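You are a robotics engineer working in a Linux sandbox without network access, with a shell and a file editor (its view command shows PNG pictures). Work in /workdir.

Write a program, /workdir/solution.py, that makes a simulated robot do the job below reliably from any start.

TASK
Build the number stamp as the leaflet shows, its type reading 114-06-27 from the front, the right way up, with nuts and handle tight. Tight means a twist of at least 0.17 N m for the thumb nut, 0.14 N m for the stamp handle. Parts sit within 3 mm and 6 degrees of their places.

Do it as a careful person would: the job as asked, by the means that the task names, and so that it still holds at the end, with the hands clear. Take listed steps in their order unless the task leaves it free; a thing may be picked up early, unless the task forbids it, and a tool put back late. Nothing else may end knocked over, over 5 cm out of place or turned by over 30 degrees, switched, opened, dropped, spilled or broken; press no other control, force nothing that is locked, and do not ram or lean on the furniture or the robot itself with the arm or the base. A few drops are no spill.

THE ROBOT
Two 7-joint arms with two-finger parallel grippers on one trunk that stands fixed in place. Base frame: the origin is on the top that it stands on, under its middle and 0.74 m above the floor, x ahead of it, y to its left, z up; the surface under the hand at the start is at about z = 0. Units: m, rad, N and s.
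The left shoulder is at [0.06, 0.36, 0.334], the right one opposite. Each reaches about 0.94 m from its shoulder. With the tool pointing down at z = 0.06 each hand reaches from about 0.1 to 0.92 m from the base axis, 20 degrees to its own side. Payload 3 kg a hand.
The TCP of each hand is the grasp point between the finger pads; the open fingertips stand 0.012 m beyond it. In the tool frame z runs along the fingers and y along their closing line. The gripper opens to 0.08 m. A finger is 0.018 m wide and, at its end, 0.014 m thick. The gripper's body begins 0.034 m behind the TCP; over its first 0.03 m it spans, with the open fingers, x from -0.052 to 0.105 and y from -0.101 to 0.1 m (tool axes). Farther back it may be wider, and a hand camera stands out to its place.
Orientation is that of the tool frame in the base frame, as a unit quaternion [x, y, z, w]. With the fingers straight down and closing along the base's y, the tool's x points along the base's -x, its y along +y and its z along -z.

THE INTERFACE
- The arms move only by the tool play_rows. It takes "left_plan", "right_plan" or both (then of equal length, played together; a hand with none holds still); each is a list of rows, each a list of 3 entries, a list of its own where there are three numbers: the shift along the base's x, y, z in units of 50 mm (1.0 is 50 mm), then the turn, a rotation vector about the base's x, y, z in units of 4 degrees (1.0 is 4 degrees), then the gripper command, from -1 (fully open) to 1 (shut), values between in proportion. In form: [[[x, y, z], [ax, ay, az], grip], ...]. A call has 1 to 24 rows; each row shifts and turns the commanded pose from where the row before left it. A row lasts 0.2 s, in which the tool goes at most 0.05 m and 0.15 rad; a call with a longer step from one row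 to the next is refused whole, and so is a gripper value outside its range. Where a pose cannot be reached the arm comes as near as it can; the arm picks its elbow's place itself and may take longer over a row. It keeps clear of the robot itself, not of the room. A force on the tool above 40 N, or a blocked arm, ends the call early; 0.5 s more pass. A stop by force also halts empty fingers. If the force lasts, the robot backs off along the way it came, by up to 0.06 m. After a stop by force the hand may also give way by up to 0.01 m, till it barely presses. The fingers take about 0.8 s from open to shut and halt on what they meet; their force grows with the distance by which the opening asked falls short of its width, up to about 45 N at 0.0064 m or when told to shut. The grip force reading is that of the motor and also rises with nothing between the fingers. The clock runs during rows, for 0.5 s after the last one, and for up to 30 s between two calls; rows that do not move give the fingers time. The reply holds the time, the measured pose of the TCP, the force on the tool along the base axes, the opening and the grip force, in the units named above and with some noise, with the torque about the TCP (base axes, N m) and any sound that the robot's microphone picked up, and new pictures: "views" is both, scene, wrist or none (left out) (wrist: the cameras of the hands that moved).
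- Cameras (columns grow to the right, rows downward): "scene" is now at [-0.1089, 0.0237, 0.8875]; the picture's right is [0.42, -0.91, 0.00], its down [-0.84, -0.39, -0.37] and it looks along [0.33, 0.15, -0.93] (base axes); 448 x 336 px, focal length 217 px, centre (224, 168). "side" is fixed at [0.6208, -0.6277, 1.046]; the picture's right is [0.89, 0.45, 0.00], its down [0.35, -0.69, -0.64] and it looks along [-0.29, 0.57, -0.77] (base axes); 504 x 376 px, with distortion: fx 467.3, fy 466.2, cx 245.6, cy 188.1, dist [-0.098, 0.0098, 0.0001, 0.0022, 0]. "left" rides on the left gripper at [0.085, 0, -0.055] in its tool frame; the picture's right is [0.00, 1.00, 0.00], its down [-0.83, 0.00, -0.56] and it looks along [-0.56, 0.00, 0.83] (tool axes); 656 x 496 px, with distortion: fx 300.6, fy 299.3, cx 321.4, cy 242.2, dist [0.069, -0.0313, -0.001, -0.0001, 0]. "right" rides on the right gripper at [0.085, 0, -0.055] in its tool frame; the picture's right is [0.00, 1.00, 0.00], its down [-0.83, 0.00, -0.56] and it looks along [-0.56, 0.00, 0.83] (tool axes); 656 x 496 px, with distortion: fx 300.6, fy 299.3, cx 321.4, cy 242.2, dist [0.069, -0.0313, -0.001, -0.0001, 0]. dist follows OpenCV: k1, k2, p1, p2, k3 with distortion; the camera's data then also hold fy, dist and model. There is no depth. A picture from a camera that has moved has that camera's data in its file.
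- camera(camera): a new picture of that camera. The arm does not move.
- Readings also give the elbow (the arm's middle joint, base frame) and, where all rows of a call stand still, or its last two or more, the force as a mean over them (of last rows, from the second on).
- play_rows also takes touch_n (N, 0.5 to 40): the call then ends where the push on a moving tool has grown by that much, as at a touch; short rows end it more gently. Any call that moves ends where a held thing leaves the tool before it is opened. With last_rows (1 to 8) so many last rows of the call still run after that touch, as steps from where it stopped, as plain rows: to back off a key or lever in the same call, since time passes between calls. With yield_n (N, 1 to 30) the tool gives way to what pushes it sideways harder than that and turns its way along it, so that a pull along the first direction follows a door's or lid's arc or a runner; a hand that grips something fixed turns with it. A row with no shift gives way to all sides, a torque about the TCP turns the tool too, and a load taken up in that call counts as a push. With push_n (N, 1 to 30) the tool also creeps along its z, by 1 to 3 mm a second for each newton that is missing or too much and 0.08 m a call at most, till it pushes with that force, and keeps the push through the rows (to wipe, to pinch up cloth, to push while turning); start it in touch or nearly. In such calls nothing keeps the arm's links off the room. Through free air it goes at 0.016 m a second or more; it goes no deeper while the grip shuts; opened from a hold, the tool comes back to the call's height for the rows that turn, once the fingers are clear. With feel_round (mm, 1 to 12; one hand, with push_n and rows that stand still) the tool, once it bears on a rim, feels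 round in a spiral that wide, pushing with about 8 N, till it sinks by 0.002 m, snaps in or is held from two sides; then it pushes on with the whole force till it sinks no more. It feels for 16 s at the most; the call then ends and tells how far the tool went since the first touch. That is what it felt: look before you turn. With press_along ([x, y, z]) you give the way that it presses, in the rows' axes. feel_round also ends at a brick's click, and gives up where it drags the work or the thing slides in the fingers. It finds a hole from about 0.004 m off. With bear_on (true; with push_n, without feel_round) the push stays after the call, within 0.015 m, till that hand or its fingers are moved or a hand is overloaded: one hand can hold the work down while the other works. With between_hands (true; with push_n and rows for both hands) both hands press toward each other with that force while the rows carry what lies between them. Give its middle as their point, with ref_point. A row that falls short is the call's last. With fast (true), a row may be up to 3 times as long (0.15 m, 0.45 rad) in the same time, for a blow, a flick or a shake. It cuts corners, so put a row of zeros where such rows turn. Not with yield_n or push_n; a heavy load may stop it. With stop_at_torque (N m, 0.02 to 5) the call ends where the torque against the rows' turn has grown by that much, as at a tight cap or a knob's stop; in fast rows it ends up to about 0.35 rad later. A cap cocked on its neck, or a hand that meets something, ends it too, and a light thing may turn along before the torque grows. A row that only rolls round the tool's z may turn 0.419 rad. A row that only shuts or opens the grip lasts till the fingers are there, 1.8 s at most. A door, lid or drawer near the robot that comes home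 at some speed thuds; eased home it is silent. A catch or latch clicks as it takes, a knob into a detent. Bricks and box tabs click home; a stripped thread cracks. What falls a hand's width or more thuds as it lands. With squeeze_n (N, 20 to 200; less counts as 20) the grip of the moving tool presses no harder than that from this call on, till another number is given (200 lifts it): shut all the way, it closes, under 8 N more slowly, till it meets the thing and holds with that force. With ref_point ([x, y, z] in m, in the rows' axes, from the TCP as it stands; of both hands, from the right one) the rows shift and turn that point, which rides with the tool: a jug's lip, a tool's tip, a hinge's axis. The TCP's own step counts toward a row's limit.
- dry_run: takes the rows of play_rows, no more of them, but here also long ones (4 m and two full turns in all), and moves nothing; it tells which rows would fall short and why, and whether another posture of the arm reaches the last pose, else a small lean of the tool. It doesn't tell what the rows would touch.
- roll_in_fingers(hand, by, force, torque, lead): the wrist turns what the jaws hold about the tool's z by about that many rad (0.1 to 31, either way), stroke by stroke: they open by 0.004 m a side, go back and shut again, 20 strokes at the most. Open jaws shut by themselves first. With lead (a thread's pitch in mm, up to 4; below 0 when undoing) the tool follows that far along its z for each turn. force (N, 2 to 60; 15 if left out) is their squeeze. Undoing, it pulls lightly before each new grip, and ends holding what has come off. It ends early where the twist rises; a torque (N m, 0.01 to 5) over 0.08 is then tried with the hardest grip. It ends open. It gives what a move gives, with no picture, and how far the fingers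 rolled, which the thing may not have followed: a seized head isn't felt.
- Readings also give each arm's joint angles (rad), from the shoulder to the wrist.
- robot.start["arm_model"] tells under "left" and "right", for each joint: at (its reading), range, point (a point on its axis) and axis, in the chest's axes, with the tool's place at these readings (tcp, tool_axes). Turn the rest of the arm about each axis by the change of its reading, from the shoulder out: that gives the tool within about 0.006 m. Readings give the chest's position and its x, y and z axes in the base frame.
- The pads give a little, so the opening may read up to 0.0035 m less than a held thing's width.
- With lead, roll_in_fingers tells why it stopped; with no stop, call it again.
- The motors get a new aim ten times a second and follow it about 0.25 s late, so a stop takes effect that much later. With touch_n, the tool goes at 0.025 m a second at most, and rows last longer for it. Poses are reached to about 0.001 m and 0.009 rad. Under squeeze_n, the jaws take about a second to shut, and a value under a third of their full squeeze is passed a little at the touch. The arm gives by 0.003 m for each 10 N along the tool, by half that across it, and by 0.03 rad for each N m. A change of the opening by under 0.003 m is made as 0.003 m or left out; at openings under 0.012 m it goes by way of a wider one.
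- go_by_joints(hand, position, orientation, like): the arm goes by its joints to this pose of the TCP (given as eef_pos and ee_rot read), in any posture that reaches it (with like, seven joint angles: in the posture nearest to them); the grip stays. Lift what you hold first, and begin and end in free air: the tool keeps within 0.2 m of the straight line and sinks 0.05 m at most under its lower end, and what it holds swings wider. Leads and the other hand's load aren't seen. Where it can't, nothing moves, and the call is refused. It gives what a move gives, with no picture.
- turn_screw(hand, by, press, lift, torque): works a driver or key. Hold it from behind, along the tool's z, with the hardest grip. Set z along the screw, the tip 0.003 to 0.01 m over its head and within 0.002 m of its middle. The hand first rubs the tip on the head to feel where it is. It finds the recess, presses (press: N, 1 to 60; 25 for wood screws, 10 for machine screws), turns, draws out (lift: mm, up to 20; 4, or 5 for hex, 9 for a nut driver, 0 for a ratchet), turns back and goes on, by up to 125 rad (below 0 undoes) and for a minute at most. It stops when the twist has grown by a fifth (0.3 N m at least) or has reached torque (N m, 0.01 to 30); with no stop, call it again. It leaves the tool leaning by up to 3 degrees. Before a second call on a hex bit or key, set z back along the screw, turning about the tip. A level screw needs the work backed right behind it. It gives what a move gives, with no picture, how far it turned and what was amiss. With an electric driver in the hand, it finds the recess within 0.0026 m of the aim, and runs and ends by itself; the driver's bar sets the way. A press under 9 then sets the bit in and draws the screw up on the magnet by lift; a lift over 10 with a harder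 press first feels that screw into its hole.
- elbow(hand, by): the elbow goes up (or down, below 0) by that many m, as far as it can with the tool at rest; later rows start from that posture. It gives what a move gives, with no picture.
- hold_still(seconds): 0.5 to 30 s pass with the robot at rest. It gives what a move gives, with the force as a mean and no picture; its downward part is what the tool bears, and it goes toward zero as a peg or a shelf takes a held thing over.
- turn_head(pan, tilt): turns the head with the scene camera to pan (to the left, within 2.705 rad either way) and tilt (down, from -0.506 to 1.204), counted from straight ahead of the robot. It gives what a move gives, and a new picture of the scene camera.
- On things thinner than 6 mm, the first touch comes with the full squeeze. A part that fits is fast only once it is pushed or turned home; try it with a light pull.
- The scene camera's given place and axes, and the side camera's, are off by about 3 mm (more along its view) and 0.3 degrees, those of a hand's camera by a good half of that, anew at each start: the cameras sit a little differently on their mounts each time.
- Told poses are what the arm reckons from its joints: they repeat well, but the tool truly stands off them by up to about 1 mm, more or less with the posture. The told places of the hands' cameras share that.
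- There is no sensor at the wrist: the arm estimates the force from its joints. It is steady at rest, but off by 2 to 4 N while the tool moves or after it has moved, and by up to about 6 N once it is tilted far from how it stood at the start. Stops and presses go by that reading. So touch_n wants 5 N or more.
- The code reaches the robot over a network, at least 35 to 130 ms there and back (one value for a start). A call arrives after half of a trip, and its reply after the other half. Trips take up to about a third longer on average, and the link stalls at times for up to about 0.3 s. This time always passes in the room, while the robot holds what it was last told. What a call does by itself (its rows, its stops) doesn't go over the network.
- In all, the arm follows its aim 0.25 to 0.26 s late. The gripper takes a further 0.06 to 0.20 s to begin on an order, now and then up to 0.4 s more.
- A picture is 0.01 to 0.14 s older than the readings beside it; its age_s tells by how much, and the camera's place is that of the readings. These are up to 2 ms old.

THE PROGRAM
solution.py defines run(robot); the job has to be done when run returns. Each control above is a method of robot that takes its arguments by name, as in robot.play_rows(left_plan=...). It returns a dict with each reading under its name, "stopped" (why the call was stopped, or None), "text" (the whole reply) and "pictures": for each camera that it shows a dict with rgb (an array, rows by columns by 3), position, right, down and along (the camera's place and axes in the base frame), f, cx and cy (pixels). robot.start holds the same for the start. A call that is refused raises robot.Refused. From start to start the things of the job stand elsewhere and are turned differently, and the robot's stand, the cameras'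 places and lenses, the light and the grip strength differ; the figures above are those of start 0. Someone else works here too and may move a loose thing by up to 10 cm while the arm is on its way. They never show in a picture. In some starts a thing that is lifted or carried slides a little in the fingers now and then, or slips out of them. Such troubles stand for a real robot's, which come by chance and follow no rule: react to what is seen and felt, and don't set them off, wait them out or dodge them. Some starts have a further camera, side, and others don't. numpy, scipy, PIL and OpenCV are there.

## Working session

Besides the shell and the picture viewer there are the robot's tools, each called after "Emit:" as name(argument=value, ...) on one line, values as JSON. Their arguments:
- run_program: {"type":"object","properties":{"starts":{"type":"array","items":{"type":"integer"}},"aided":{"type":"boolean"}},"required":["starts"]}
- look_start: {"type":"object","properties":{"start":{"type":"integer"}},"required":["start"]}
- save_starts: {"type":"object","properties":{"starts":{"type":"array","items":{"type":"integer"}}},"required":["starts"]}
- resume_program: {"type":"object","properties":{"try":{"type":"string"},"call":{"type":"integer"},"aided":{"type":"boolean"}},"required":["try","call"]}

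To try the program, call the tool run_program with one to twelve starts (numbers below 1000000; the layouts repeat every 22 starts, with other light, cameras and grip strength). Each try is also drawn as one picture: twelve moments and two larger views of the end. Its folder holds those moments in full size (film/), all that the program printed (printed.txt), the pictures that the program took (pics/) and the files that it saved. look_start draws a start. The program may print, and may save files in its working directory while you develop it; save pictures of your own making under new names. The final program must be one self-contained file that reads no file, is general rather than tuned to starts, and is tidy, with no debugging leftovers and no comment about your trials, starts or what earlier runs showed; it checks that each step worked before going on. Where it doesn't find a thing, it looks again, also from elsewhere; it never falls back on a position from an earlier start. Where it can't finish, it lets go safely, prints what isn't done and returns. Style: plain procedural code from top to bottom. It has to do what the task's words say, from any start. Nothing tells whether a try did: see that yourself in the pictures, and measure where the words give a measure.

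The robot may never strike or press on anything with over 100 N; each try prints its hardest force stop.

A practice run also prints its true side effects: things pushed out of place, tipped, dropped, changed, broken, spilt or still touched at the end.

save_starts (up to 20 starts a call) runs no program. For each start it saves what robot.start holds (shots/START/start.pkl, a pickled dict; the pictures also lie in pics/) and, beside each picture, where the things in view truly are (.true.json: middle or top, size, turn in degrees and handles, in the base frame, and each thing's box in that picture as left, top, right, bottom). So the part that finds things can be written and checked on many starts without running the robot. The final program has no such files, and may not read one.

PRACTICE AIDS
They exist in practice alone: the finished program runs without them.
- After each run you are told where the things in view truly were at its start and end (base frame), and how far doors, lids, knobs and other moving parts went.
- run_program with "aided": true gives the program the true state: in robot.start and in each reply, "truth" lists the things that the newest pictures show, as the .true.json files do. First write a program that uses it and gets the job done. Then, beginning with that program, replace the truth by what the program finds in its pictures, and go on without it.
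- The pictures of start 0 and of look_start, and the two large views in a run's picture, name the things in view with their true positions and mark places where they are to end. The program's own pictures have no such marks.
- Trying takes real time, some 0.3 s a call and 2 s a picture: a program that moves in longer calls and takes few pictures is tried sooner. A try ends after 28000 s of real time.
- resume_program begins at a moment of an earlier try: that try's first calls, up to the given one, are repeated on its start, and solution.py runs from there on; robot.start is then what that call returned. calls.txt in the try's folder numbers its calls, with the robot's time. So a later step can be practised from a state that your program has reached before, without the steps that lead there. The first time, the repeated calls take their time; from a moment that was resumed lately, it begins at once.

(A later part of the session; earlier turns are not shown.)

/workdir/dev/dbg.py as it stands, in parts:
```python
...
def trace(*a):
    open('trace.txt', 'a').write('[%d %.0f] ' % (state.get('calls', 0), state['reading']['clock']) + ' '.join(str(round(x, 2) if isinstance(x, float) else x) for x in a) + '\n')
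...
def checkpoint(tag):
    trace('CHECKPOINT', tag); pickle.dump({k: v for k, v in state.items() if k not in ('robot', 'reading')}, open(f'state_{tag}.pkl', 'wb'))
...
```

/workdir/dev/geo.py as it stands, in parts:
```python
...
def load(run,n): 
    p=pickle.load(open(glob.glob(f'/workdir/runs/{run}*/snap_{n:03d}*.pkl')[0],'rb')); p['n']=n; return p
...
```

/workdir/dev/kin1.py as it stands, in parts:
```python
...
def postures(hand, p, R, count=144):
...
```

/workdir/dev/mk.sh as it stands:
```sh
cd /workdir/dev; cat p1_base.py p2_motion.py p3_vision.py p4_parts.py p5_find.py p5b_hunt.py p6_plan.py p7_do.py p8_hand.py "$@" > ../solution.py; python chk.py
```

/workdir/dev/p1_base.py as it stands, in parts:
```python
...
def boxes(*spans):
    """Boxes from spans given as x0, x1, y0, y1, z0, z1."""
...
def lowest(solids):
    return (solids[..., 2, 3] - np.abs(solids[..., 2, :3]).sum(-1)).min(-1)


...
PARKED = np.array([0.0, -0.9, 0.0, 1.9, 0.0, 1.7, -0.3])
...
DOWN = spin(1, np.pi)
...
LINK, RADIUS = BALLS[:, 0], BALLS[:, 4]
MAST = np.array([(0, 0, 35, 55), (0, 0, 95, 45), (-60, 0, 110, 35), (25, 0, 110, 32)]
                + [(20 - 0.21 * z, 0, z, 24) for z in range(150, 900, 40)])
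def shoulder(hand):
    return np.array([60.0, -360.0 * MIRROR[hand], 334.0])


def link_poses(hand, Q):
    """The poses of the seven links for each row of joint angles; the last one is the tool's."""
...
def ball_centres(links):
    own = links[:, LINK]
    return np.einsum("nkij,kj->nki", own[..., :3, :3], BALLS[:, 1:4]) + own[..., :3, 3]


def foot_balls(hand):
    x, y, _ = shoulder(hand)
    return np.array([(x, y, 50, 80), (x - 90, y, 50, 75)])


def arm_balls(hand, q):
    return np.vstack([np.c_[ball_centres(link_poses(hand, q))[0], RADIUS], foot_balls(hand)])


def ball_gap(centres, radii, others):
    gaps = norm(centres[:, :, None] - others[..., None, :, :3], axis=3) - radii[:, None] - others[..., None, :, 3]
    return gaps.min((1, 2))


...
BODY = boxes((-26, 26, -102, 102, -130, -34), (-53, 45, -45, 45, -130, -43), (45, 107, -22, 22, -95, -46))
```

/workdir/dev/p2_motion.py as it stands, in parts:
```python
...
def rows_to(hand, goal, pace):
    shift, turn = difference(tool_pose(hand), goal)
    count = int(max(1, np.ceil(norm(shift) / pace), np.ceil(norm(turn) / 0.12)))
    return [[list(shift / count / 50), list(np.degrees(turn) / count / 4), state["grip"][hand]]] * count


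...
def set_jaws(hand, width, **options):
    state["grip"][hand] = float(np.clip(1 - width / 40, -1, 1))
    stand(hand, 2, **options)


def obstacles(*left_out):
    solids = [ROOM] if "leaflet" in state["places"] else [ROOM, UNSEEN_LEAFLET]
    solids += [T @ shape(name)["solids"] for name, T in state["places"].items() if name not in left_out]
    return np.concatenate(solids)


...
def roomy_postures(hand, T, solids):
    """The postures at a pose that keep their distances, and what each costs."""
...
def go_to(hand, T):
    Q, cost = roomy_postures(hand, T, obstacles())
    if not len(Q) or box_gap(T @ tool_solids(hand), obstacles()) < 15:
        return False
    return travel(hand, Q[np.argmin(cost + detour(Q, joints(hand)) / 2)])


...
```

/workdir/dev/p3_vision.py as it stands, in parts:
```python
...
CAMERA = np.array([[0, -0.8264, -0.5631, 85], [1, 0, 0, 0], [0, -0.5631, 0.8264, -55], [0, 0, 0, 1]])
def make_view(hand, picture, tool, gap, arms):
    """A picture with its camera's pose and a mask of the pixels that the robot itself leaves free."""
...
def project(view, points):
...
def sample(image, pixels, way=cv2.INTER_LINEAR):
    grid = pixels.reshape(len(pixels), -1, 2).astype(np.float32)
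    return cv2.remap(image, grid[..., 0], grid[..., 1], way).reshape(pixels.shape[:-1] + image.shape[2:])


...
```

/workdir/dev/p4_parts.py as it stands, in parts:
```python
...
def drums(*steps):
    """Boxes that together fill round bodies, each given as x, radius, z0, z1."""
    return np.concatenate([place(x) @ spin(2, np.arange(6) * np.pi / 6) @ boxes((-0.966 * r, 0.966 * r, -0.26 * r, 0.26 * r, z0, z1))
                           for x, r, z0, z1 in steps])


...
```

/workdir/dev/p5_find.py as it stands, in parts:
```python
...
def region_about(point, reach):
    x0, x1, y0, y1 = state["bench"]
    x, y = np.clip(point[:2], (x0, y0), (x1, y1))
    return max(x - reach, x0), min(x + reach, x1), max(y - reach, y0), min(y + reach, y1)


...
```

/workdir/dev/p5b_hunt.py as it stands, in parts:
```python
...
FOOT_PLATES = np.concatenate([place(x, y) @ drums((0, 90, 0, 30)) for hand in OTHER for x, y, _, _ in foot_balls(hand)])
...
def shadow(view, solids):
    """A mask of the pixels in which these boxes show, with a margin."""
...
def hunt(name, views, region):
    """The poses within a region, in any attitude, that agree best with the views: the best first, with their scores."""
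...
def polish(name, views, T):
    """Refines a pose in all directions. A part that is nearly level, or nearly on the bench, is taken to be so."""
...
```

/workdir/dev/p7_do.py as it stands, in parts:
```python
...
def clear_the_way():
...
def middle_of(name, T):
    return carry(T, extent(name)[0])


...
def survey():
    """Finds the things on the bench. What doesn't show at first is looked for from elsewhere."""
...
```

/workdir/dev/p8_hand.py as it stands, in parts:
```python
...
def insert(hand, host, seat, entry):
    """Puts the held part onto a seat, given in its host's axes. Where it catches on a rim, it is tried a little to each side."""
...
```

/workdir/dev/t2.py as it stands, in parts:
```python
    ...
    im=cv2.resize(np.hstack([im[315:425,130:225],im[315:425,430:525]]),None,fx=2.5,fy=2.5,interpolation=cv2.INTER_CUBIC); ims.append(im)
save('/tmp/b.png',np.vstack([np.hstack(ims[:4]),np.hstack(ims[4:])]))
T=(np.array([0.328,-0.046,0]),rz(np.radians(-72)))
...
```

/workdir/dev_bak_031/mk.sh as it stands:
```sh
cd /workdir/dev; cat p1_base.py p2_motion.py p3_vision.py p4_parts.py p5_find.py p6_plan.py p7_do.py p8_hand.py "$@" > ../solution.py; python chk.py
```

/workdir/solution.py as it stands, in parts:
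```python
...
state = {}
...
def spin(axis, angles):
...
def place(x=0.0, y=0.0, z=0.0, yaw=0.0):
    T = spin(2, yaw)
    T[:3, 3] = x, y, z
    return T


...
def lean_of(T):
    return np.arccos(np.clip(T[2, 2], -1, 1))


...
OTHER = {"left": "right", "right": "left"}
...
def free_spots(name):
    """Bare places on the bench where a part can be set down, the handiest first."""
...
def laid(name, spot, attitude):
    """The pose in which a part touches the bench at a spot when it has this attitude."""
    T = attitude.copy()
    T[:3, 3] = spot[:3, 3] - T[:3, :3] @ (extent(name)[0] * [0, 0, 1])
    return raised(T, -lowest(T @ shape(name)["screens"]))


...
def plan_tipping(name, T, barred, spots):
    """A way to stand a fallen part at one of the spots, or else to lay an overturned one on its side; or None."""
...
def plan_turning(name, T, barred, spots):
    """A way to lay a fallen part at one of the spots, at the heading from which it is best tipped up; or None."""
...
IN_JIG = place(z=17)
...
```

```bash
cd /workdir; python - <<'E'
import json,glob,numpy as np,sys
sys.path.insert(0,'/workdir'); import solution as S
np.set_printoptions(precision=2,suppress=True)
fs=sorted(glob.glob('runs/059_start215/pics/*.json'),key=lambda f:int(f.split('/')[-1].split('_')[0]))
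for f in fs:
    n=int(f.split('/')[-1].split('_')[0])
    if n<820 or 'true' in f: continue
    j=json.load(open(f)); E=np.eye(4); E[:3,:3]=np.array([j['right'],j['down'],j['along']]).T; E[:3,3]=np.array(j['position'])*1000
    T=E@np.linalg.inv(S.CAMERA); aim=E[:3,3]-E[:3,2]*E[2,3]/E[2,2]
    print(f.split('/')[-1][:-5],'tcp',T[:3,3].round(),'z',T[:3,2],'aim',aim[:2].round(),end=' | ' if n%2 else '\n')
E
```

```text
832_right tcp [246.  98.  98.] z [ 0.  0. -1.] aim [235.  84.]
839_left tcp [ 403. -242.   83.] z [ 0. -0. -1.] aim [ 413. -242.] | 843_left tcp [ 404. -241.   30.] z [-0. -0. -1.] aim [ 377. -241.] | 848_left tcp [ 404. -241.   13.] z [ 0.  0. -1.] aim [ 365. -241.]
855_right tcp [ 267. -150.  137.] z [-0.18  0.   -0.98] aim [ 286. -149.] | 857_right tcp [ 294. -165.  137.] z [ 0.09 -0.16 -0.98] aim [ 285. -150.] | 859_right tcp [ 294. -134.  137.] z [ 0.09  0.15 -0.98] aim [ 285. -150.] | 861_right tcp [ 231. -142.  137.] z [-0.17  0.   -0.99] aim [ 250. -142.] | 863_right tcp [ 257. -158.  138.] z [ 0.09 -0.15 -0.98] aim [ 248. -141.] | 866_right tcp [ 257. -127.  137.] z [ 0.09  0.15 -0.98] aim [ 248. -142.]
869_right tcp [ 239. -158.  137.] z [-0.08 -0.15 -0.98] aim [ 249. -142.] | 871_right tcp [ 281. -329.  137.] z [ 0.09 -0.16 -0.98] aim [ 273. -313.] | 875_right tcp [ 281. -297.  137.] z [ 0.09  0.15 -0.98] aim [ 273. -313.] | 884_right tcp [ 263. -298.  137.] z [-0.09  0.16 -0.98] aim [ 272. -313.]
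886_right tcp [ 291. -313.  137.] z [ 0.18 -0.   -0.98] aim [ 273. -313.]
888_right tcp [277. -31. 138.] z [-0.18  0.   -0.98] aim [296. -31.]
890_right tcp [304. -46. 137.] z [ 0.09 -0.15 -0.98] aim [295. -31.]
892_right tcp [304. -15. 137.] z [ 0.09  0.15 -0.98] aim [295. -31.]
894_right tcp [286. -46. 138.] z [-0.09 -0.16 -0.98] aim [295. -31.]
896_right tcp [ 270. -481.  308.] z [-0.56  0.   -0.83] aim [ 231. -480.]
898_right tcp [ 419. -302.  338.] z [-0.56 -0.   -0.83] aim [ 382. -303.]
900_right tcp [ 239. -172.  308.] z [-0.56 -0.   -0.83] aim [ 199. -172.]
904_left tcp [270. 480. 305.] z [-0.56 -0.   -0.83] aim [231. 480.]
906_left tcp [420. 301. 335.] z [-0.56  0.   -0.83] aim [382. 302.]
908_left tcp [420.  61. 335.] z [-0.56  0.   -0.83] aim [381.  61.]
910_left tcp [241. 150. 305.] z [-0.56  0.   -0.83] aim [202. 151.]
913_left tcp [232. 145. 135.] z [-0.18 -0.   -0.98] aim [250. 145.] | 916_left tcp [259. 130. 135.] z [ 0.09 -0.16 -0.98] aim [252. 144.]
919_left tcp [260. 161. 135.] z [ 0.09  0.15 -0.98] aim [252. 147.] | 921_left tcp [241. 130. 135.] z [-0.09 -0.15 -0.98] aim [251. 145.] | 924_left tcp [383.  -0. 135.] z [-0.18  0.   -0.98] aim [400.   0.]
926_left tcp [410. -16. 135.] z [ 0.09 -0.15 -0.98] aim [402.  -1.]
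930_right tcp [ 252. -137.  137.] z [-0.18  0.   -0.98] aim [ 270. -137.]
932_right tcp [ 279. -152.  137.] z [ 0.09 -0.16 -0.98] aim [ 270. -137.]
934_right tcp [ 278. -121.  137.] z [ 0.09  0.15 -0.98] aim [ 269. -137.]
936_right tcp [ 261. -152.  137.] z [-0.08 -0.15 -0.98] aim [ 271. -137.]
938_right tcp [260.  17. 138.] z [-0.18  0.   -0.98] aim [278.  17.]
940_right tcp [288.   1. 137.] z [ 0.09 -0.15 -0.98] aim [279.  17.]
942_right tcp [287.  32. 137.] z [ 0.09  0.15 -0.98] aim [278.  17.]
945_right tcp [269.   1. 137.] z [-0.09 -0.16 -0.98] aim [278.  16.] | 949_left tcp [388. 126. 135.] z [-0.18  0.   -0.98] aim [405. 126.] | 951_left tcp [414. 111. 135.] z [ 0.09 -0.16 -0.98] aim [406. 126.] | 953_left tcp [414. 142. 134.] z [ 0.09  0.15 -0.98] aim [406. 127.] | 955_left tcp [397. 111. 135.] z [-0.09 -0.15 -0.98] aim [405. 126.] | 957_left tcp [383. 280. 135.] z [-0.18 -0.   -0.98] aim [400. 280.] | 959_left tcp [410. 264. 135.] z [ 0.09 -0.15 -0.98] aim [402. 279.] | 961_left tcp [239. 145. 135.] z [-0.18  0.   -0.98] aim [256. 145.] | 964_left tcp [266. 130. 135.] z [ 0.09 -0.16 -0.98] aim [258. 145.]
966_left tcp [266. 161. 135.] z [ 0.09  0.15 -0.98] aim [257. 146.]
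968_left tcp [248. 130. 134.] z [-0.09 -0.16 -0.98] aim [257. 144.]
970_left tcp [391. 303. 135.] z [-0.18  0.   -0.98] aim [408. 303.]
972_left tcp [418. 287. 135.] z [ 0.09 -0.16 -0.98] aim [410. 302.]
974_left tcp [418. 318. 135.] z [ 0.09  0.15 -0.98] aim [409. 304.]
976_left tcp [400. 287. 135.] z [-0.08 -0.15 -0.98] aim [409. 302.]
979_left tcp [388. 380. 135.] z [-0.18 -0.   -0.98] aim [406. 380.] | 981_left tcp [416. 365. 135.] z [ 0.09 -0.15 -0.98] aim [407. 379.] | 983_left tcp [415. 395. 134.] z [ 0.09  0.15 -0.98] aim [407. 381.] | 985_left tcp [398. 365. 135.] z [-0.08 -0.15 -0.98] aim [407. 379.] | 990_right tcp [ 382. -281.  137.] z [-0.18  0.   -0.98] aim [ 400. -281.]
992_right tcp [ 409. -297.  137.] z [ 0.09 -0.15 -0.98] aim [ 400. -281.]
994_right tcp [ 286. -326.  138.] z [ 0.09 -0.15 -0.98] aim [ 277. -310.]
997_right tcp [ 286. -295.  137.] z [ 0.09  0.16 -0.98] aim [ 277. -311.] | 1000_right tcp [ 268. -295.  137.] z [-0.09  0.15 -0.98] aim [ 277. -312.]
1003_right tcp [ 295. -311.  137.] z [ 0.18 -0.   -0.98] aim [ 278. -311.] | 1006_right tcp [ 285. -295.  137.] z [ 0.09 -0.16 -0.98] aim [ 277. -280.]
1010_right tcp [ 286. -263.  137.] z [ 0.09  0.15 -0.98] aim [ 277. -279.]
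1012_right tcp [ 268. -264.  137.] z [-0.08  0.15 -0.98] aim [ 278. -280.]
1014_right tcp [ 295. -279.  137.] z [ 0.18 -0.   -0.98] aim [ 277. -279.]
1017_right tcp [ 283. -265.  137.] z [ 0.09 -0.15 -0.98] aim [ 275. -249.] | 1019_right tcp [ 284. -233.  137.] z [ 0.09  0.15 -0.98] aim [ 275. -249.] | 1021_right tcp [ 266. -234.  137.] z [-0.09  0.15 -0.98] aim [ 275. -250.] | 1023_right tcp [ 292. -249.  137.] z [ 0.18  0.   -0.98] aim [ 275. -249.] | 1027_left tcp [384. 540. 135.] z [-0.17  0.   -0.99] aim [402. 540.] | 1029_left tcp [410. 524. 135.] z [ 0.09 -0.15 -0.98] aim [402. 539.] | 1031_left tcp [388. 623. 135.] z [-0.18 -0.   -0.98] aim [405. 623.] | 1033_left tcp [415. 607. 135.] z [ 0.09 -0.16 -0.98] aim [407. 622.] | 1035_left tcp [415. 639. 135.] z [ 0.09  0.16 -0.98] aim [407. 624.] | 1037_left tcp [397. 608. 135.] z [-0.09 -0.16 -0.98] aim [406. 622.] | 1039_left tcp [405. 587. 135.] z [-0.18  0.   -0.98] aim [422. 587.] | 1041_left tcp [431. 572. 135.] z [ 0.09 -0.15 -0.98] aim [423. 587.] | 1043_left tcp [431. 603. 135.] z [ 0.09  0.16 -0.98] aim [423. 588.] | 1046_left tcp [414. 572. 135.] z [-0.08 -0.15 -0.98] aim [423. 587.]
1048_left tcp [391. 547. 135.] z [-0.18  0.   -0.98] aim [408. 547.]
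1050_left tcp [418. 532. 134.] z [ 0.09 -0.15 -0.98] aim [410. 546.]
1052_left tcp [417. 563. 135.] z [ 0.09  0.15 -0.98] aim [409. 548.]
1054_left tcp [400. 532. 135.] z [-0.09 -0.15 -0.98] aim [408. 547.]
1057_right tcp [ 382. -542.  137.] z [-0.18  0.   -0.98] aim [ 400. -542.] | 1059_right tcp [ 409. -557.  137.] z [ 0.09 -0.15 -0.98] aim [ 400. -541.] | 1061_right tcp [ 360. -642.  137.] z [-0.18  0.   -0.98] aim [ 379. -641.] | 1063_right tcp [ 387. -657.  138.] z [ 0.09 -0.15 -0.98] aim [ 378. -641.] | 1065_right tcp [ 387. -626.  138.] z [ 0.09  0.15 -0.98] aim [ 378. -642.] | 1067_right tcp [ 369. -658.  138.] z [-0.08 -0.15 -0.98] aim [ 379. -641.] | 1069_right tcp [ 249. -642.  138.] z [-0.18 -0.   -0.98] aim [ 268. -642.] | 1071_right tcp [ 276. -657.  137.] z [ 0.09 -0.15 -0.98] aim [ 267. -641.] | 1073_right tcp [ 276. -626.  137.] z [ 0.09  0.15 -0.98] aim [ 267. -642.] | 1075_right tcp [ 259. -657.  137.] z [-0.09 -0.16 -0.98] aim [ 268. -641.] | 1077_right tcp [ 382. -361.  137.] z [-0.18  0.   -0.98] aim [ 401. -360.] | 1079_right tcp [ 409. -377.  137.] z [ 0.09 -0.15 -0.98] aim [ 401. -361.] | 1082_right tcp [ 410. -346.  137.] z [ 0.09  0.15 -0.98] aim [ 401. -361.]
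1084_right tcp [ 391. -376.  137.] z [-0.09 -0.15 -0.98] aim [ 400. -360.]
1086_right tcp [212.  -2. 137.] z [-0.18  0.   -0.98] aim [230.  -1.]
1088_right tcp [239. -17. 137.] z [ 0.09 -0.16 -0.98] aim [230.  -2.]
1090_right tcp [ 228. -139.  138.] z [-0.17  0.   -0.98] aim [ 247. -138.]
1092_right tcp [ 255. -154.  138.] z [ 0.09 -0.15 -0.98] aim [ 246. -138.]
1095_right tcp [ 255. -122.  138.] z [ 0.09  0.16 -0.98] aim [ 246. -138.] | 1098_right tcp [ 238. -153.  138.] z [-0.09 -0.16 -0.98] aim [ 247. -138.]
1100_right tcp [112.  24. 137.] z [-0.18 -0.   -0.98] aim [130.  24.]
1103_right tcp [139.   9. 138.] z [ 0.09 -0.15 -0.98] aim [130.  25.] | 1105_right tcp [139.  40. 137.] z [ 0.09  0.15 -0.98] aim [131.  24.] | 1107_right tcp [121.   9. 137.] z [-0.09 -0.16 -0.98] aim [130.  24.] | 1112_left tcp [240. 264. 135.] z [ 0.09 -0.15 -0.98] aim [232. 280.]
1115_left tcp [249. 280. 134.] z [ 0.18  0.   -0.98] aim [233. 281.] | 1118_left tcp [233. 147. 135.] z [-0.18  0.   -0.98] aim [250. 147.]
1121_left tcp [260. 131. 135.] z [ 0.09 -0.16 -0.98] aim [252. 146.] | 1125_left tcp [260. 163. 135.] z [ 0.09  0.15 -0.98] aim [251. 148.] | 1127_left tcp [242. 132. 135.] z [-0.09 -0.15 -0.98] aim [251. 147.] | 1160_left tcp [278. 194. 135.] z [ 0.09 -0.16 -0.98] aim [270. 208.]
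1162_left tcp [278. 225. 135.] z [ 0.09  0.16 -0.98] aim [270. 211.]
1164_left tcp [261. 194. 135.] z [-0.09 -0.15 -0.98] aim [269. 209.]
1209_left tcp [287. 209. 135.] z [ 0.18 -0.   -0.98] aim [271. 209.] | 1216_right tcp [ 239. -266.  137.] z [ 0.09  0.16 -0.98] aim [ 230. -282.]
1219_right tcp [ 249. -281.  138.] z [ 0.18 -0.   -0.98] aim [ 230. -282.] | 1221_right tcp [ 250. -472.  137.] z [ 0.09 -0.16 -0.98] aim [ 241. -457.] | 1225_right tcp [ 250. -441.  137.] z [ 0.09  0.15 -0.98] aim [ 241. -457.] | 1227_right tcp [ 259. -457.  138.] z [ 0.18 -0.   -0.98] aim [ 240. -457.] | 1229_right tcp [ 292. -546.  185.] z [-0.05  0.09 -1.  ] aim [ 241. -456.] | 1231_right tcp [ 253. -446.  138.] z [ 0.09 -0.15 -0.98] aim [ 244. -430.] | 1234_right tcp [ 253. -415.  137.] z [ 0.09  0.16 -0.98] aim [ 244. -430.]
1236_right tcp [ 262. -431.  137.] z [ 0.18  0.   -0.98] aim [ 245. -431.]
1265_right tcp [ 297. -520.  184.] z [-0.05  0.09 -1.  ] aim [ 245. -430.] | 1269_left tcp [240. 525. 135.] z [ 0.09 -0.15 -0.98] aim [232. 540.] | 1271_left tcp [240. 556. 135.] z [ 0.09  0.15 -0.98] aim [231. 541.] | 1280_left tcp [230. 545. 136.] z [-0.18  0.   -0.98] aim [248. 545.]
1282_left tcp [257. 529. 135.] z [ 0.09 -0.15 -0.98] aim [248. 544.]
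1284_left tcp [256. 560. 135.] z [ 0.09  0.16 -0.98] aim [248. 545.]
1345_left tcp [238. 560. 135.] z [-0.09  0.16 -0.98] aim [247. 545.] | 1348_left tcp [254. 424. 135.] z [ 0.09 -0.16 -0.98] aim [246. 439.]
1351_left tcp [253. 455. 135.] z [ 0.09  0.16 -0.98] aim [245. 441.] | 1354_left tcp [262. 440. 135.] z [ 0.18 -0.   -0.98] aim [246. 439.]
1356_left tcp [296. 528. 182.] z [-0.05 -0.09 -1.  ] aim [246. 441.]
1366_left tcp [234. 538. 136.] z [-0.18 -0.   -0.98] aim [252. 538.]
1368_left tcp [261. 523. 135.] z [ 0.09 -0.15 -0.98] aim [253. 538.]
1370_left tcp [261. 554. 135.] z [ 0.09  0.16 -0.98] aim [253. 540.]
1391_left tcp [243. 524. 136.] z [-0.09 -0.15 -0.98] aim [252. 539.] | 1396_right tcp [ 239. -557.  137.] z [ 0.09 -0.15 -0.98] aim [ 231. -541.]
1398_right tcp [ 239. -526.  137.] z [ 0.09  0.16 -0.98] aim [ 230. -541.]
1402_right tcp [ 214. -629.  138.] z [-0.18  0.   -0.98] aim [ 232. -628.]
1404_right tcp [ 241. -644.  138.] z [ 0.09 -0.16 -0.98] aim [ 232. -628.]
1406_right tcp [ 241. -613.  137.] z [ 0.09  0.15 -0.98] aim [ 232. -629.]
1408_right tcp [ 223. -645.  137.] z [-0.09 -0.15 -0.98] aim [ 232. -628.]
1412_right tcp [ 229. -551.  138.] z [-0.17  0.   -0.98] aim [ 249. -551.]
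1414_right tcp [ 257. -567.  138.] z [ 0.09 -0.16 -0.98] aim [ 248. -551.]
1416_right tcp [ 257. -535.  138.] z [ 0.09  0.16 -0.98] aim [ 248. -551.]
1418_right tcp [ 239. -567.  138.] z [-0.09 -0.16 -0.98] aim [ 249. -551.]
1420_right tcp [ 261. -432.  137.] z [ 0.09 -0.15 -0.98] aim [ 253. -417.]
1423_right tcp [ 261. -401.  137.] z [ 0.1   0.16 -0.98] aim [ 252. -417.] | 1441_right tcp [ 334. -388.  148.] z [ 0.01  0.04 -1.  ] aim [ 283. -372.] | 1461_left tcp [ 243. -431.  135.] z [-0.09 -0.15 -0.98] aim [ 252. -416.] | 
```

View /workdir/runs/059_start215/film.png

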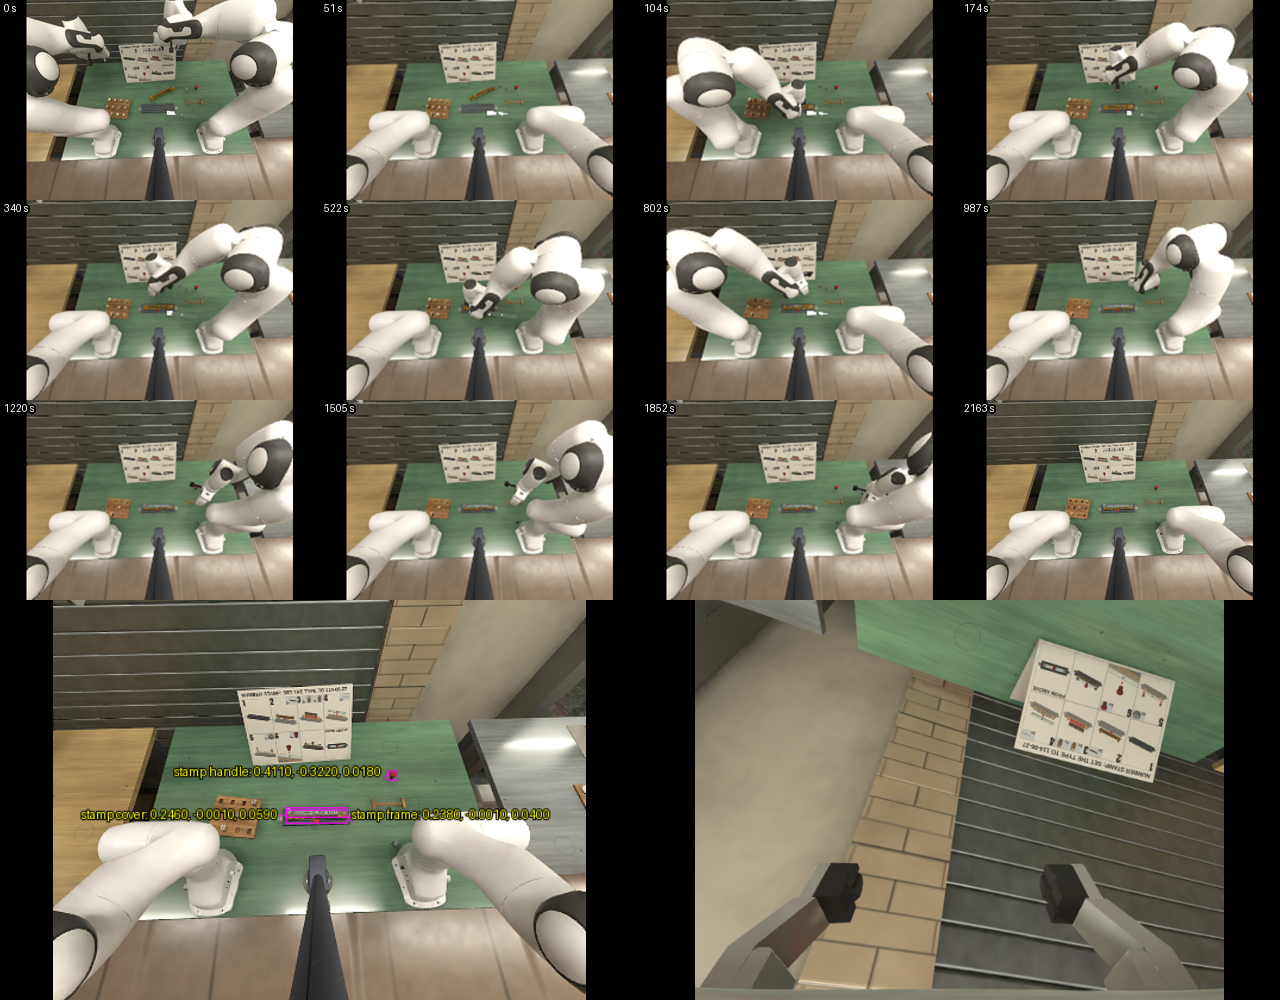

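```bash
cd /workdir; ls runs | sed 's/_start.*//' | uniq -c | tr '\n' ' '; ls runs/*/state_cover.pkl 2>/dev/null | tr '\n' ' '; cat > dev/t90.py <<'E'
import sys,pickle,time,glob
sys.path.insert(0,'/workdir')
import numpy as np
import solution as S; globals().update(vars(S))
np.set_printoptions(precision=2,suppress=True,linewidth=200)
def setup():
    state.clear(); state.update(places={},missing={},misses=[],held={},signs={},built={},taken=set(),mount=dict.fromkeys(OTHER,np.eye(4)),bench=(-100,660,-620,620))
    J=place(246,-1,0,-np.pi/2)
    state['places'].update(jig=J,frame=J@IN_JIG,cover=J@IN_JIG@place(z=34),handle=place(411,-322),rack=place(245,290,0,-np.pi/2),rest=place(290,-280,0,-np.pi/2),leaflet=place(560,70,0,-np.pi/2))
    state['places']['nut 1']=J@IN_JIG@place(-100,0,39.5)
if __name__=='__main__' or 1:
  setup()
  for x,y in ((124,-286),(140,-270),(160,-250),(180,-360),(200,-360),(60,-240),(60,-200),(90,0)):
    out=[]
    for head in range(0,360,60):
        T=laid('nut 2',place(x,y),spin(2,np.radians(head))@spin(1,np.pi/2)); state['places']['nut 2']=T
        spots=free_spots('nut 2')[:2]; t=time.time()
        p=plan_tipping('nut 2',T,[],spots) or plan_turning('nut 2',T,[],spots)
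        out.append(p and (p['hand'][0],round(np.degrees(lean_of(p['goal']))),round(p['cost'],1),round(time.time()-t)))
    print(x,y,out,flush=True)
E
timeout 560 python dev/t90.py
```

```text
      1 004       1 005       1 006       1 007       2 008      10 009      10 010       1 011       1 012       1 013       1 014       1 015       1 016       1 017       1 018       1 019       4 020       1 021       1 022       1 023       2 024       1 025       3 026       1 027       4 028       1 029       3 030       6 031       3 032       2 033       1 034       1 035       1 036       1 037       6 038       8 039       4 040       1 041       1 042       5 043       6 044       6 045       1 046       2 047      12 048      12 049       3 050       3 051      12 052      11 053       2 054      11 055       1 056      11 057      12 058      12 059 runs/014_start10/state_cover.pkl runs/019_start2/state_cover.pkl runs/020_start13/state_cover.pkl runs/020_start15/state_cover.pkl runs/024_start2/state_cover.pkl runs/026_start0/state_cover.pkl runs/026_start5/state_cover.pkl runs/026_start8/state_cover.pkl runs/028_start23/state_cover.pkl runs/031_start1/state_cover.pkl runs/031_start4/state_cover.pkl runs/031_start7/state_cover.pkl runs/031_start9/state_cover.pkl runs/038_start100/state_cover.pkl runs/038_start102/state_cover.pkl runs/038_start104/state_cover.pkl runs/039_start106/state_cover.pkl runs/039_start107/state_cover.pkl runs/039_start108/state_cover.pkl runs/039_start109/state_cover.pkl runs/039_start110/state_cover.pkl runs/039_start111/state_cover.pkl runs/039_start112/state_cover.pkl runs/040_start105/state_cover.pkl runs/040_start106/state_cover.pkl runs/040_start108/state_cover.pkl runs/040_start113/state_cover.pkl runs/043_start108/state_cover.pkl runs/043_start114/state_cover.pkl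 runs/043_start115/state_cover.pkl runs/043_start116/state_cover.pkl runs/043_start117/state_cover.pkl runs/044_start115/state_cover.pkl runs/044_start116/state_cover.pkl runs/044_start118/state_cover.pkl runs/044_start119/state_cover.pkl runs/044_start120/state_cover.pkl runs/044_start121/state_cover.pkl runs/045_start118/state_cover.pkl runs/045_start122/state_cover.pkl runs/045_start123/state_cover.pkl runs/045_start124/state_cover.pkl runs/045_start125/state_cover.pkl runs/046_start126/state_cover.pkl runs/048_start128/state_cover.pkl runs/048_start129/state_cover.pkl runs/048_start131/state_cover.pkl runs/048_start132/state_cover.pkl runs/048_start133/state_cover.pkl runs/048_start134/state_cover.pkl runs/048_start135/state_cover.pkl runs/048_start136/state_cover.pkl runs/048_start137/state_cover.pkl runs/048_start138/state_cover.pkl runs/048_start139/state_cover.pkl runs/048_start140/state_cover.pkl runs/049_start141/state_cover.pkl runs/049_start142/state_cover.pkl runs/049_start143/state_cover.pkl runs/049_start144/state_cover.pkl runs/049_start145/state_cover.pkl runs/049_start146/state_cover.pkl runs/049_start147/state_cover.pkl runs/049_start148/state_cover.pkl runs/049_start149/state_cover.pkl runs/049_start150/state_cover.pkl runs/049_start152/state_cover.pkl runs/052_start151/state_cover.pkl runs/052_start153/state_cover.pkl runs/052_start154/state_cover.pkl runs/052_start155/state_cover.pkl runs/052_start156/state_cover.pkl runs/052_start157/state_cover.pkl runs/052_start158/state_cover.pkl runs/052_start159/state_cover.pkl runs/052_start160/state_cover.pkl runs/052_start161/state_cover.pkl runs/052_start162/state_cover.pkl runs/052_start163/state_cover.pkl runs/054_start166/state_cover.pkl runs/054_start167/state_cover.pkl 124 -286 [None, None, None, None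, None, None]
```

```bash
cd /workdir; sed -i 's/^if __name__==.__main__. or 1:/if sys.argv[0].endswith("t90.py"):/' dev/t90.py; cat > dev/t91.py <<'E'
exec(open('/workdir/dev/t90.py').read())
setup()
def comps(hand,Q,other_q=PARKED):
    centres = ball_centres(link_poses(hand, Q))
    outer, inner = LINK >= 4, LINK <= 1
    own = np.concatenate([centres[:, inner], np.broadcast_to(RADIUS[inner, None], (len(centres), inner.sum(), 1))], 2)
    return np.array([ball_gap(centres[:, ~inner], RADIUS[~inner], arm_balls(OTHER[hand], other_q)) - 42,
        ball_gap(centres[:, ~inner], RADIUS[~inner], MAST) - 20,
        ball_gap(centres[:, outer], RADIUS[outer], own) - 44,
        ball_gap(centres[:, outer], RADIUS[outer], foot_balls(hand)) - 15]).T
for x,y in ((124,-286),(160,-360),(60,-250)):
  away=np.arctan2(y+360,x-60); print(x,y)
  for hand in OTHER:
    for tilt in (0,20,35,50,60):
        best=[]
        for da in (-90,-60,-30,0,30,60,90):
          for roll in (0,180,90,270):
            T=place(x,y,14,away+np.radians(da))@spin(1,np.radians(tilt))@spin(2,np.radians(roll))@DOWN
            if lowest(T@BODY)<3: continue
            Q=postures(hand,T)
            if len(Q):
                c=comps(hand,Q); k=c.min(1).argmax(); best.append((round(c[k].min()),da,roll,c[k].round()))
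        best.sort(key=lambda b:-b[0]); print(' ',hand,tilt,best[:2])
E
python dev/t91.py
```

```text
124 -286
  left 0 [(-62, -90, 270, array([-62.,   5., 160., 411.])), (-62, -60, 270, array([-62., -16., 161., 408.]))]
  left 20 [(-39, 0, 180, array([-39., 122., 152., 376.])), (-51, -30, 180, array([-51., 137., 161., 373.]))]
  left 35 [(-59, -30, 0, array([-59., 139., 157., 380.])), (-59, 30, 0, array([-59.,   1., 148., 303.]))]
  left 50 []
  left 60 []
  right 0 []
  right 20 [(-12, 0, 180, array([299., 121.,  -5., -12.])), (-24, -30, 180, array([408., 137.,  -9., -24.]))]
  right 35 [(-40, -60, 0, array([426., 175., -32., -40.])), (-40, 60, 0, array([202., -39., -32., -40.]))]
  right 50 []
  right 60 []
160 -360
  left 0 [(-60, -90, 270, array([-60., 109., 182., 424.])), (-60, -60, 270, array([-60.,  93., 181., 426.]))]
  left 20 [(-37, 0, 180, array([-37.,  92., 184., 428.])), (-49, -30, 180, array([-49., 105., 187., 425.]))]
  left 35 [(-57, 30, 0, array([-57., 207., 176., 375.])), (-62, 0, 0, array([-62., 156., 186., 411.]))]
  left 50 []
  left 60 []
  right 0 []
  right 20 [(-10, 0, 180, array([484., 234.,  -3., -10.])), (-22, -30, 180, array([531., 270.,  -7., -22.]))]
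  right 35 [(-39, -60, 0, array([533., 264., -31., -39.])), (-39, 60, 0, array([333., 162., -31., -39.]))]
  right 50 []
  right 60 []
60 -250
  left 0 [(-60, -90, 270, array([-60.,  30., 147., 400.])), (-60, -30, 180, array([-60.,  33., 147., 400.]))]
  left 20 [(-27, 0, 180, array([-27., -22., 135., 298.])), (-40, -30, 180, array([-40.,  -8., 141., 309.]))]
  left 35 [(-49, -30, 0, array([-49.,   6., 150., 338.])), (-49, 30, 0, array([-49.,  41., 142., 374.]))]
  left 50 []
  left 60 []
  right 0 [(-40, -90, 270, array([293.,  78., -40., -23.])), (-40, -60, 270, array([267.,  50., -40., -40.]))]
  right 20 [(0, 0, 180, array([202.,   9.,   7.,  -0.])), (-13, -30, 180, array([224.,  35.,   1., -13.]))]
  right 35 [(-32, -60, 0, array([284.,  64., -22., -32.])), (-35, -30, 0, array([202.,  65., -35., -22.]))]
  right 50 []
  right 60 []
```

```bash
cd /workdir; cat > dev/t92.py <<'E'
exec(open('/workdir/dev/t90.py').read())
import json
setup()
def load(n,run='059_start215'):
    f=glob.glob(f'/workdir/runs/{run}/pics/{n:03d}_*.png')[0]; hand=f[:-4].split('_')[-1]
    j=json.load(open(f[:-4]+'.json')); j['rgb']=cv2.imread(f)[...,::-1]
    E=np.eye(4); E[:3,:3]=np.array([j['right'],j['down'],j['along']]).T; E[:3,3]=np.array(j['position'])*1000
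    T=E@inv(CAMERA); T[:3,:3]=Rotation.from_matrix(T[:3,:3]).as_matrix()
    Q,c=roomy_postures(hand,T,obstacles()); arms=dict.fromkeys(OTHER,PARKED)
    if len(Q): arms[hand]=Q[c.argmin()]
    v=make_view(hand,j,T,80,arms); v['n']=n; return v
if sys.argv[0].endswith('t92.py'):
  ims=[]
  for n in (1000,1012,884,1219,1227,896):
    v=load(n); x,y=np.meshgrid(np.arange(190,-60,-0.6),np.arange(-230,-490,-0.6),indexing='ij')
    px=project(v,np.stack([x,y,0*x+6],2)); im=sample(v['image'],px); fr=sample(v['free'],px,cv2.INTER_NEAREST); sh=sample(shadow(v,FOOT_PLATES),px,cv2.INTER_NEAREST)
    im=np.clip(im*1.3,0,255).astype(np.uint8)[...,::-1].copy()
    for m,c in ((fr,(255,0,0)),(sh,(0,0,255))): cv2.drawContours(im,cv2.findContours(m,cv2.RETR_LIST,cv2.CHAIN_APPROX_NONE)[0],-1,c,1)
    for r in (60,80,100): cv2.circle(im,(int(130/.6),int(130/.6)),int(r/.6),(0,255,255),1)
    cv2.putText(im,f"{n} {v['eye'][:3,3].round()}",(4,16),0,0.5,(0,255,255),1); ims.append(im)
  cv2.imwrite('/tmp/b.png',np.vstack([np.hstack(ims[:3]),np.hstack(ims[3:])]))
E
python dev/t92.py
```

```text
(no output)
```

View /tmp/b.png

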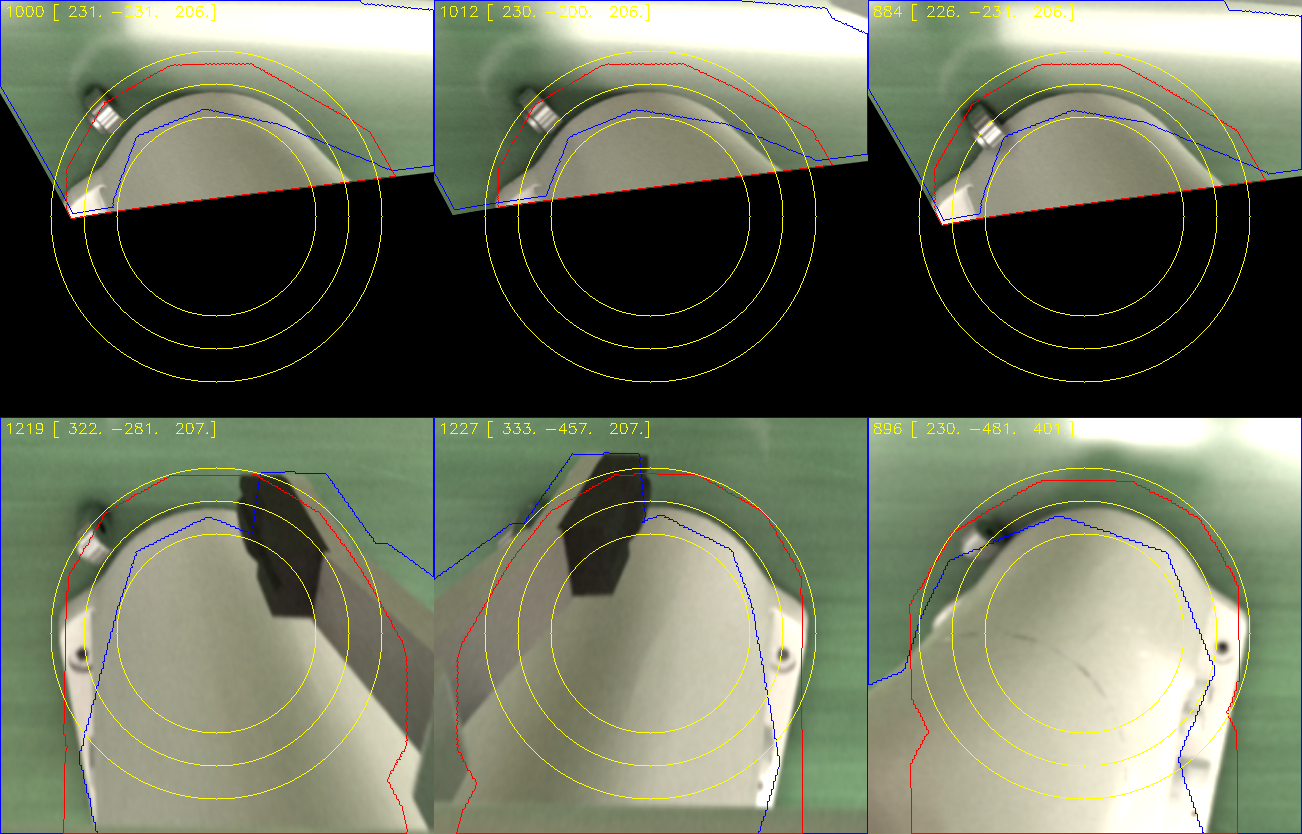

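```bash
cd /workdir; cat > dev/t93.py <<'E'
exec(open('/workdir/dev/t92.py').read())
OLD=S.FOOT_PLATES
NEW=np.concatenate([place(*shoulder(hand)[:2]) @ np.concatenate([drums((0, 73, 0, 12)), boxes((-155, 18, -95, 95, 0, 14))]) for hand in OTHER])
sets=[((855,857,859),region_about((285,-150),170)),((896,898,900,904,906,908,910),state['bench']),((990,992),region_about((400,-280),190)),((1216,1219),region_about((230,-280),190)),((1000,1012,1219,997),region_about((124,-286),27))]
for ns,region in sets:
    views=[load(n) for n in ns]
    for tag,F in (('old',OLD),('new',NEW)):
        S.FOOT_PLATES=F
        found=hunt('nut 2',views,region)[:6]
        print(ns,tag,[(round(s,2),*middle_of('nut 2',T).round()) for s,T in found],flush=True)
T,met=polish('nut 2',views,found[0][1]); print(middle_of('nut 2',T),np.degrees(lean_of(T)),met)
E
python dev/t93.py 2>&1 | sed 's/np.float64//g'
```

```text
(855, 857, 859) old [(0.87, (247.0), (-143.0), (10.0)), (0.76, (297.0), (-43.0), (13.0)), (0.76, (273.0), (-309.0), (11.0)), (0.74, (295.0), (-76.0), (12.0))]
(855, 857, 859) new [(0.88, (248.0), (-144.0), (10.0)), (0.75, (296.0), (-43.0), (12.0)), (0.73, (273.0), (-305.0), (14.0)), (0.73, (296.0), (-80.0), (9.0))]
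(896, 898, 900, 904, 906, 908, 910) old [(0.51, (247.0), (2.0), (58.0)), (0.5, (251.0), (-47.0), (53.0)), (0.49, (296.0), (46.0), (13.0)), (0.47, (306.0), (238.0), (28.0)), (0.47, (297.0), (-9.0), (13.0)), (0.46, (257.0), (290.0), (25.0))]
(896, 898, 900, 904, 906, 908, 910) new [(0.51, (248.0), (1.0), (57.0)), (0.5, (251.0), (141.0), (9.0)), (0.49, (252.0), (-48.0), (55.0)), (0.49, (247.0), (-148.0), (11.0)), (0.49, (127.0), (-288.0), (9.0)), (0.48, (297.0), (-4.0), (14.0))]
(990, 992) old [(1.14, (572.0), (-157.0), (13.0)), (0.69, (596.0), (-154.0), (10.0)), (0.68, (281.0), (-310.0), (12.0)), (0.64, (278.0), (-251.0), (11.0)), (0.57, (543.0), (-158.0), (14.0))]
(990, 992) new [(1.14, (572.0), (-157.0), (13.0)), (0.69, (596.0), (-154.0), (10.0)), (0.68, (281.0), (-310.0), (12.0)), (0.64, (278.0), (-251.0), (11.0)), (0.57, (543.0), (-158.0), (14.0))]
(1216, 1219) old [(1.26, (243.0), (-447.0), (12.0)), (1.2, (236.0), (-474.0), (10.0)), (1.03, (244.0), (-416.0), (13.0))]
(1216, 1219) new [(1.27, (242.0), (-453.0), (11.0)), (1.21, (124.0), (-286.0), (13.0)), (1.16, (234.0), (-478.0), (12.0)), (1.08, (247.0), (-422.0), (12.0))]
(1000, 1012, 1219, 997) old [(0.78, (126.0), (-289.0), (13.0))]
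(1000, 1012, 1219, 997) new [(1.24, (125.0), (-289.0), (12.0))]
[ 127.2  -287.51   14.19] 90.00000000000001 0.54248285
```

```bash
cd /workdir/dev; mkdir -p bak4; cp p*.py dbg.py bak4/; cat > x17.py <<'E'

def build():
    clear_the_way()
    survey(); checkpoint('survey')
    hand='right'
    set_jaws(hand, 35)
    def comps(Q):
        centres = ball_centres(link_poses(hand, Q))
        outer, inner = LINK >= 4, LINK <= 1
        own = np.concatenate([centres[:, inner], np.broadcast_to(RADIUS[inner, None], (len(centres), inner.sum(), 1))], 2)
        return np.array([ball_gap(centres[:, outer], RADIUS[outer], own) - 44, ball_gap(centres[:, outer], RADIUS[outer], foot_balls(hand)) - 15]).T
    away=np.radians(49)
    for tilt,da in itertools.product((20,28),(0,20,-20,40,-40)):
        def pose(r,z): return place(60+r*np.cos(away),-360+r*np.sin(away),z,away+np.radians(da+180))@spin(1,-np.radians(tilt))@DOWN
        if not go_to(hand, pose(135,90)): trace('no hover',tilt,da); continue
        for r in (120,110,100,92):
            T=pose(r,18); Q=postures(hand,T); c=comps(Q) if len(Q) else np.zeros((1,2))-99
            text=state['robot'].dry_run(right_plan=rows_to(hand,T,8))['text']
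            trace(tilt,da,r,c[c.min(1).argmax()].round(),text[:330].replace('\n',' '))
E
sh mk.sh p9_job.py dbg.py x17.py
```

```text
(no output)
```

Emit:
run_program(starts=[215], aided=true)

```text
start 215: the program ran to its end; ended at 100 s after 82 calls; force stops 0; side effects: none; picture: runs/060_start215/film.png
truly, at the start (base frame, m): stamp frame middle [0.378, -0.035, 0.023], turned 116.0 degrees; number type middle [0.257, 0.336, 0.023], turned -97.0 degrees; number type middle [0.307, 0.284, 0.023], turned -97.0 degrees; number type middle [0.19, 0.252, 0.023], turned -97.0 degrees; dash type middle [0.318, 0.375, 0.023], turned -97.0 degrees; number type middle [0.207, 0.389, 0.023], turned -97.0 degrees; number type middle [0.246, 0.245, 0.023], turned -97.0 degrees; dash type middle [0.196, 0.297, 0.023], turned -97.0 degrees; number type middle [0.312, 0.329, 0.023], turned -97.0 degrees; number type middle [0.262, 0.382, 0.023], turned -97.0 degrees; stamp cover middle [0.183, -0.179, 0.015], turned -99.0 degrees; thumb nut middle [0.431, -0.19, 0.008], turned -76.0 degrees; thumb nut middle [0.402, -0.241, 0.008], turned -108.0 degrees; stamp handle middle [0.411, -0.322, 0.018], turned -147.0 degrees; stamp leaflet middle [0.594, 0.058, 0.133], turned -87.0 degrees; spare type middle [0.301, 0.238, 0.023], turned -97.0 degrees
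truly, at the end (base frame, m): stamp frame middle [0.378, -0.035, 0.023], turned 116.0 degrees; number type middle [0.257, 0.336, 0.023], turned -97.0 degrees; number type middle [0.307, 0.284, 0.023], turned -97.0 degrees; number type middle [0.19, 0.252, 0.023], turned -97.0 degrees; dash type middle [0.318, 0.375, 0.023], turned -97.0 degrees; number type middle [0.207, 0.389, 0.023], turned -97.0 degrees; number type middle [0.246, 0.245, 0.023], turned -97.0 degrees; dash type middle [0.196, 0.297, 0.023], turned -97.0 degrees; number type middle [0.312, 0.329, 0.023], turned -97.0 degrees; number type middle [0.262, 0.382, 0.023], turned -97.0 degrees; stamp cover middle [0.183, -0.179, 0.015], turned -99.0 degrees; thumb nut middle [0.431, -0.19, 0.008], turned -76.0 degrees; thumb nut middle [0.402, -0.241, 0.008], turned -108.0 degrees; stamp handle middle [0.411, -0.322, 0.018], turned -147.0 degrees
The stamp is built and reads 114-06-27.
```

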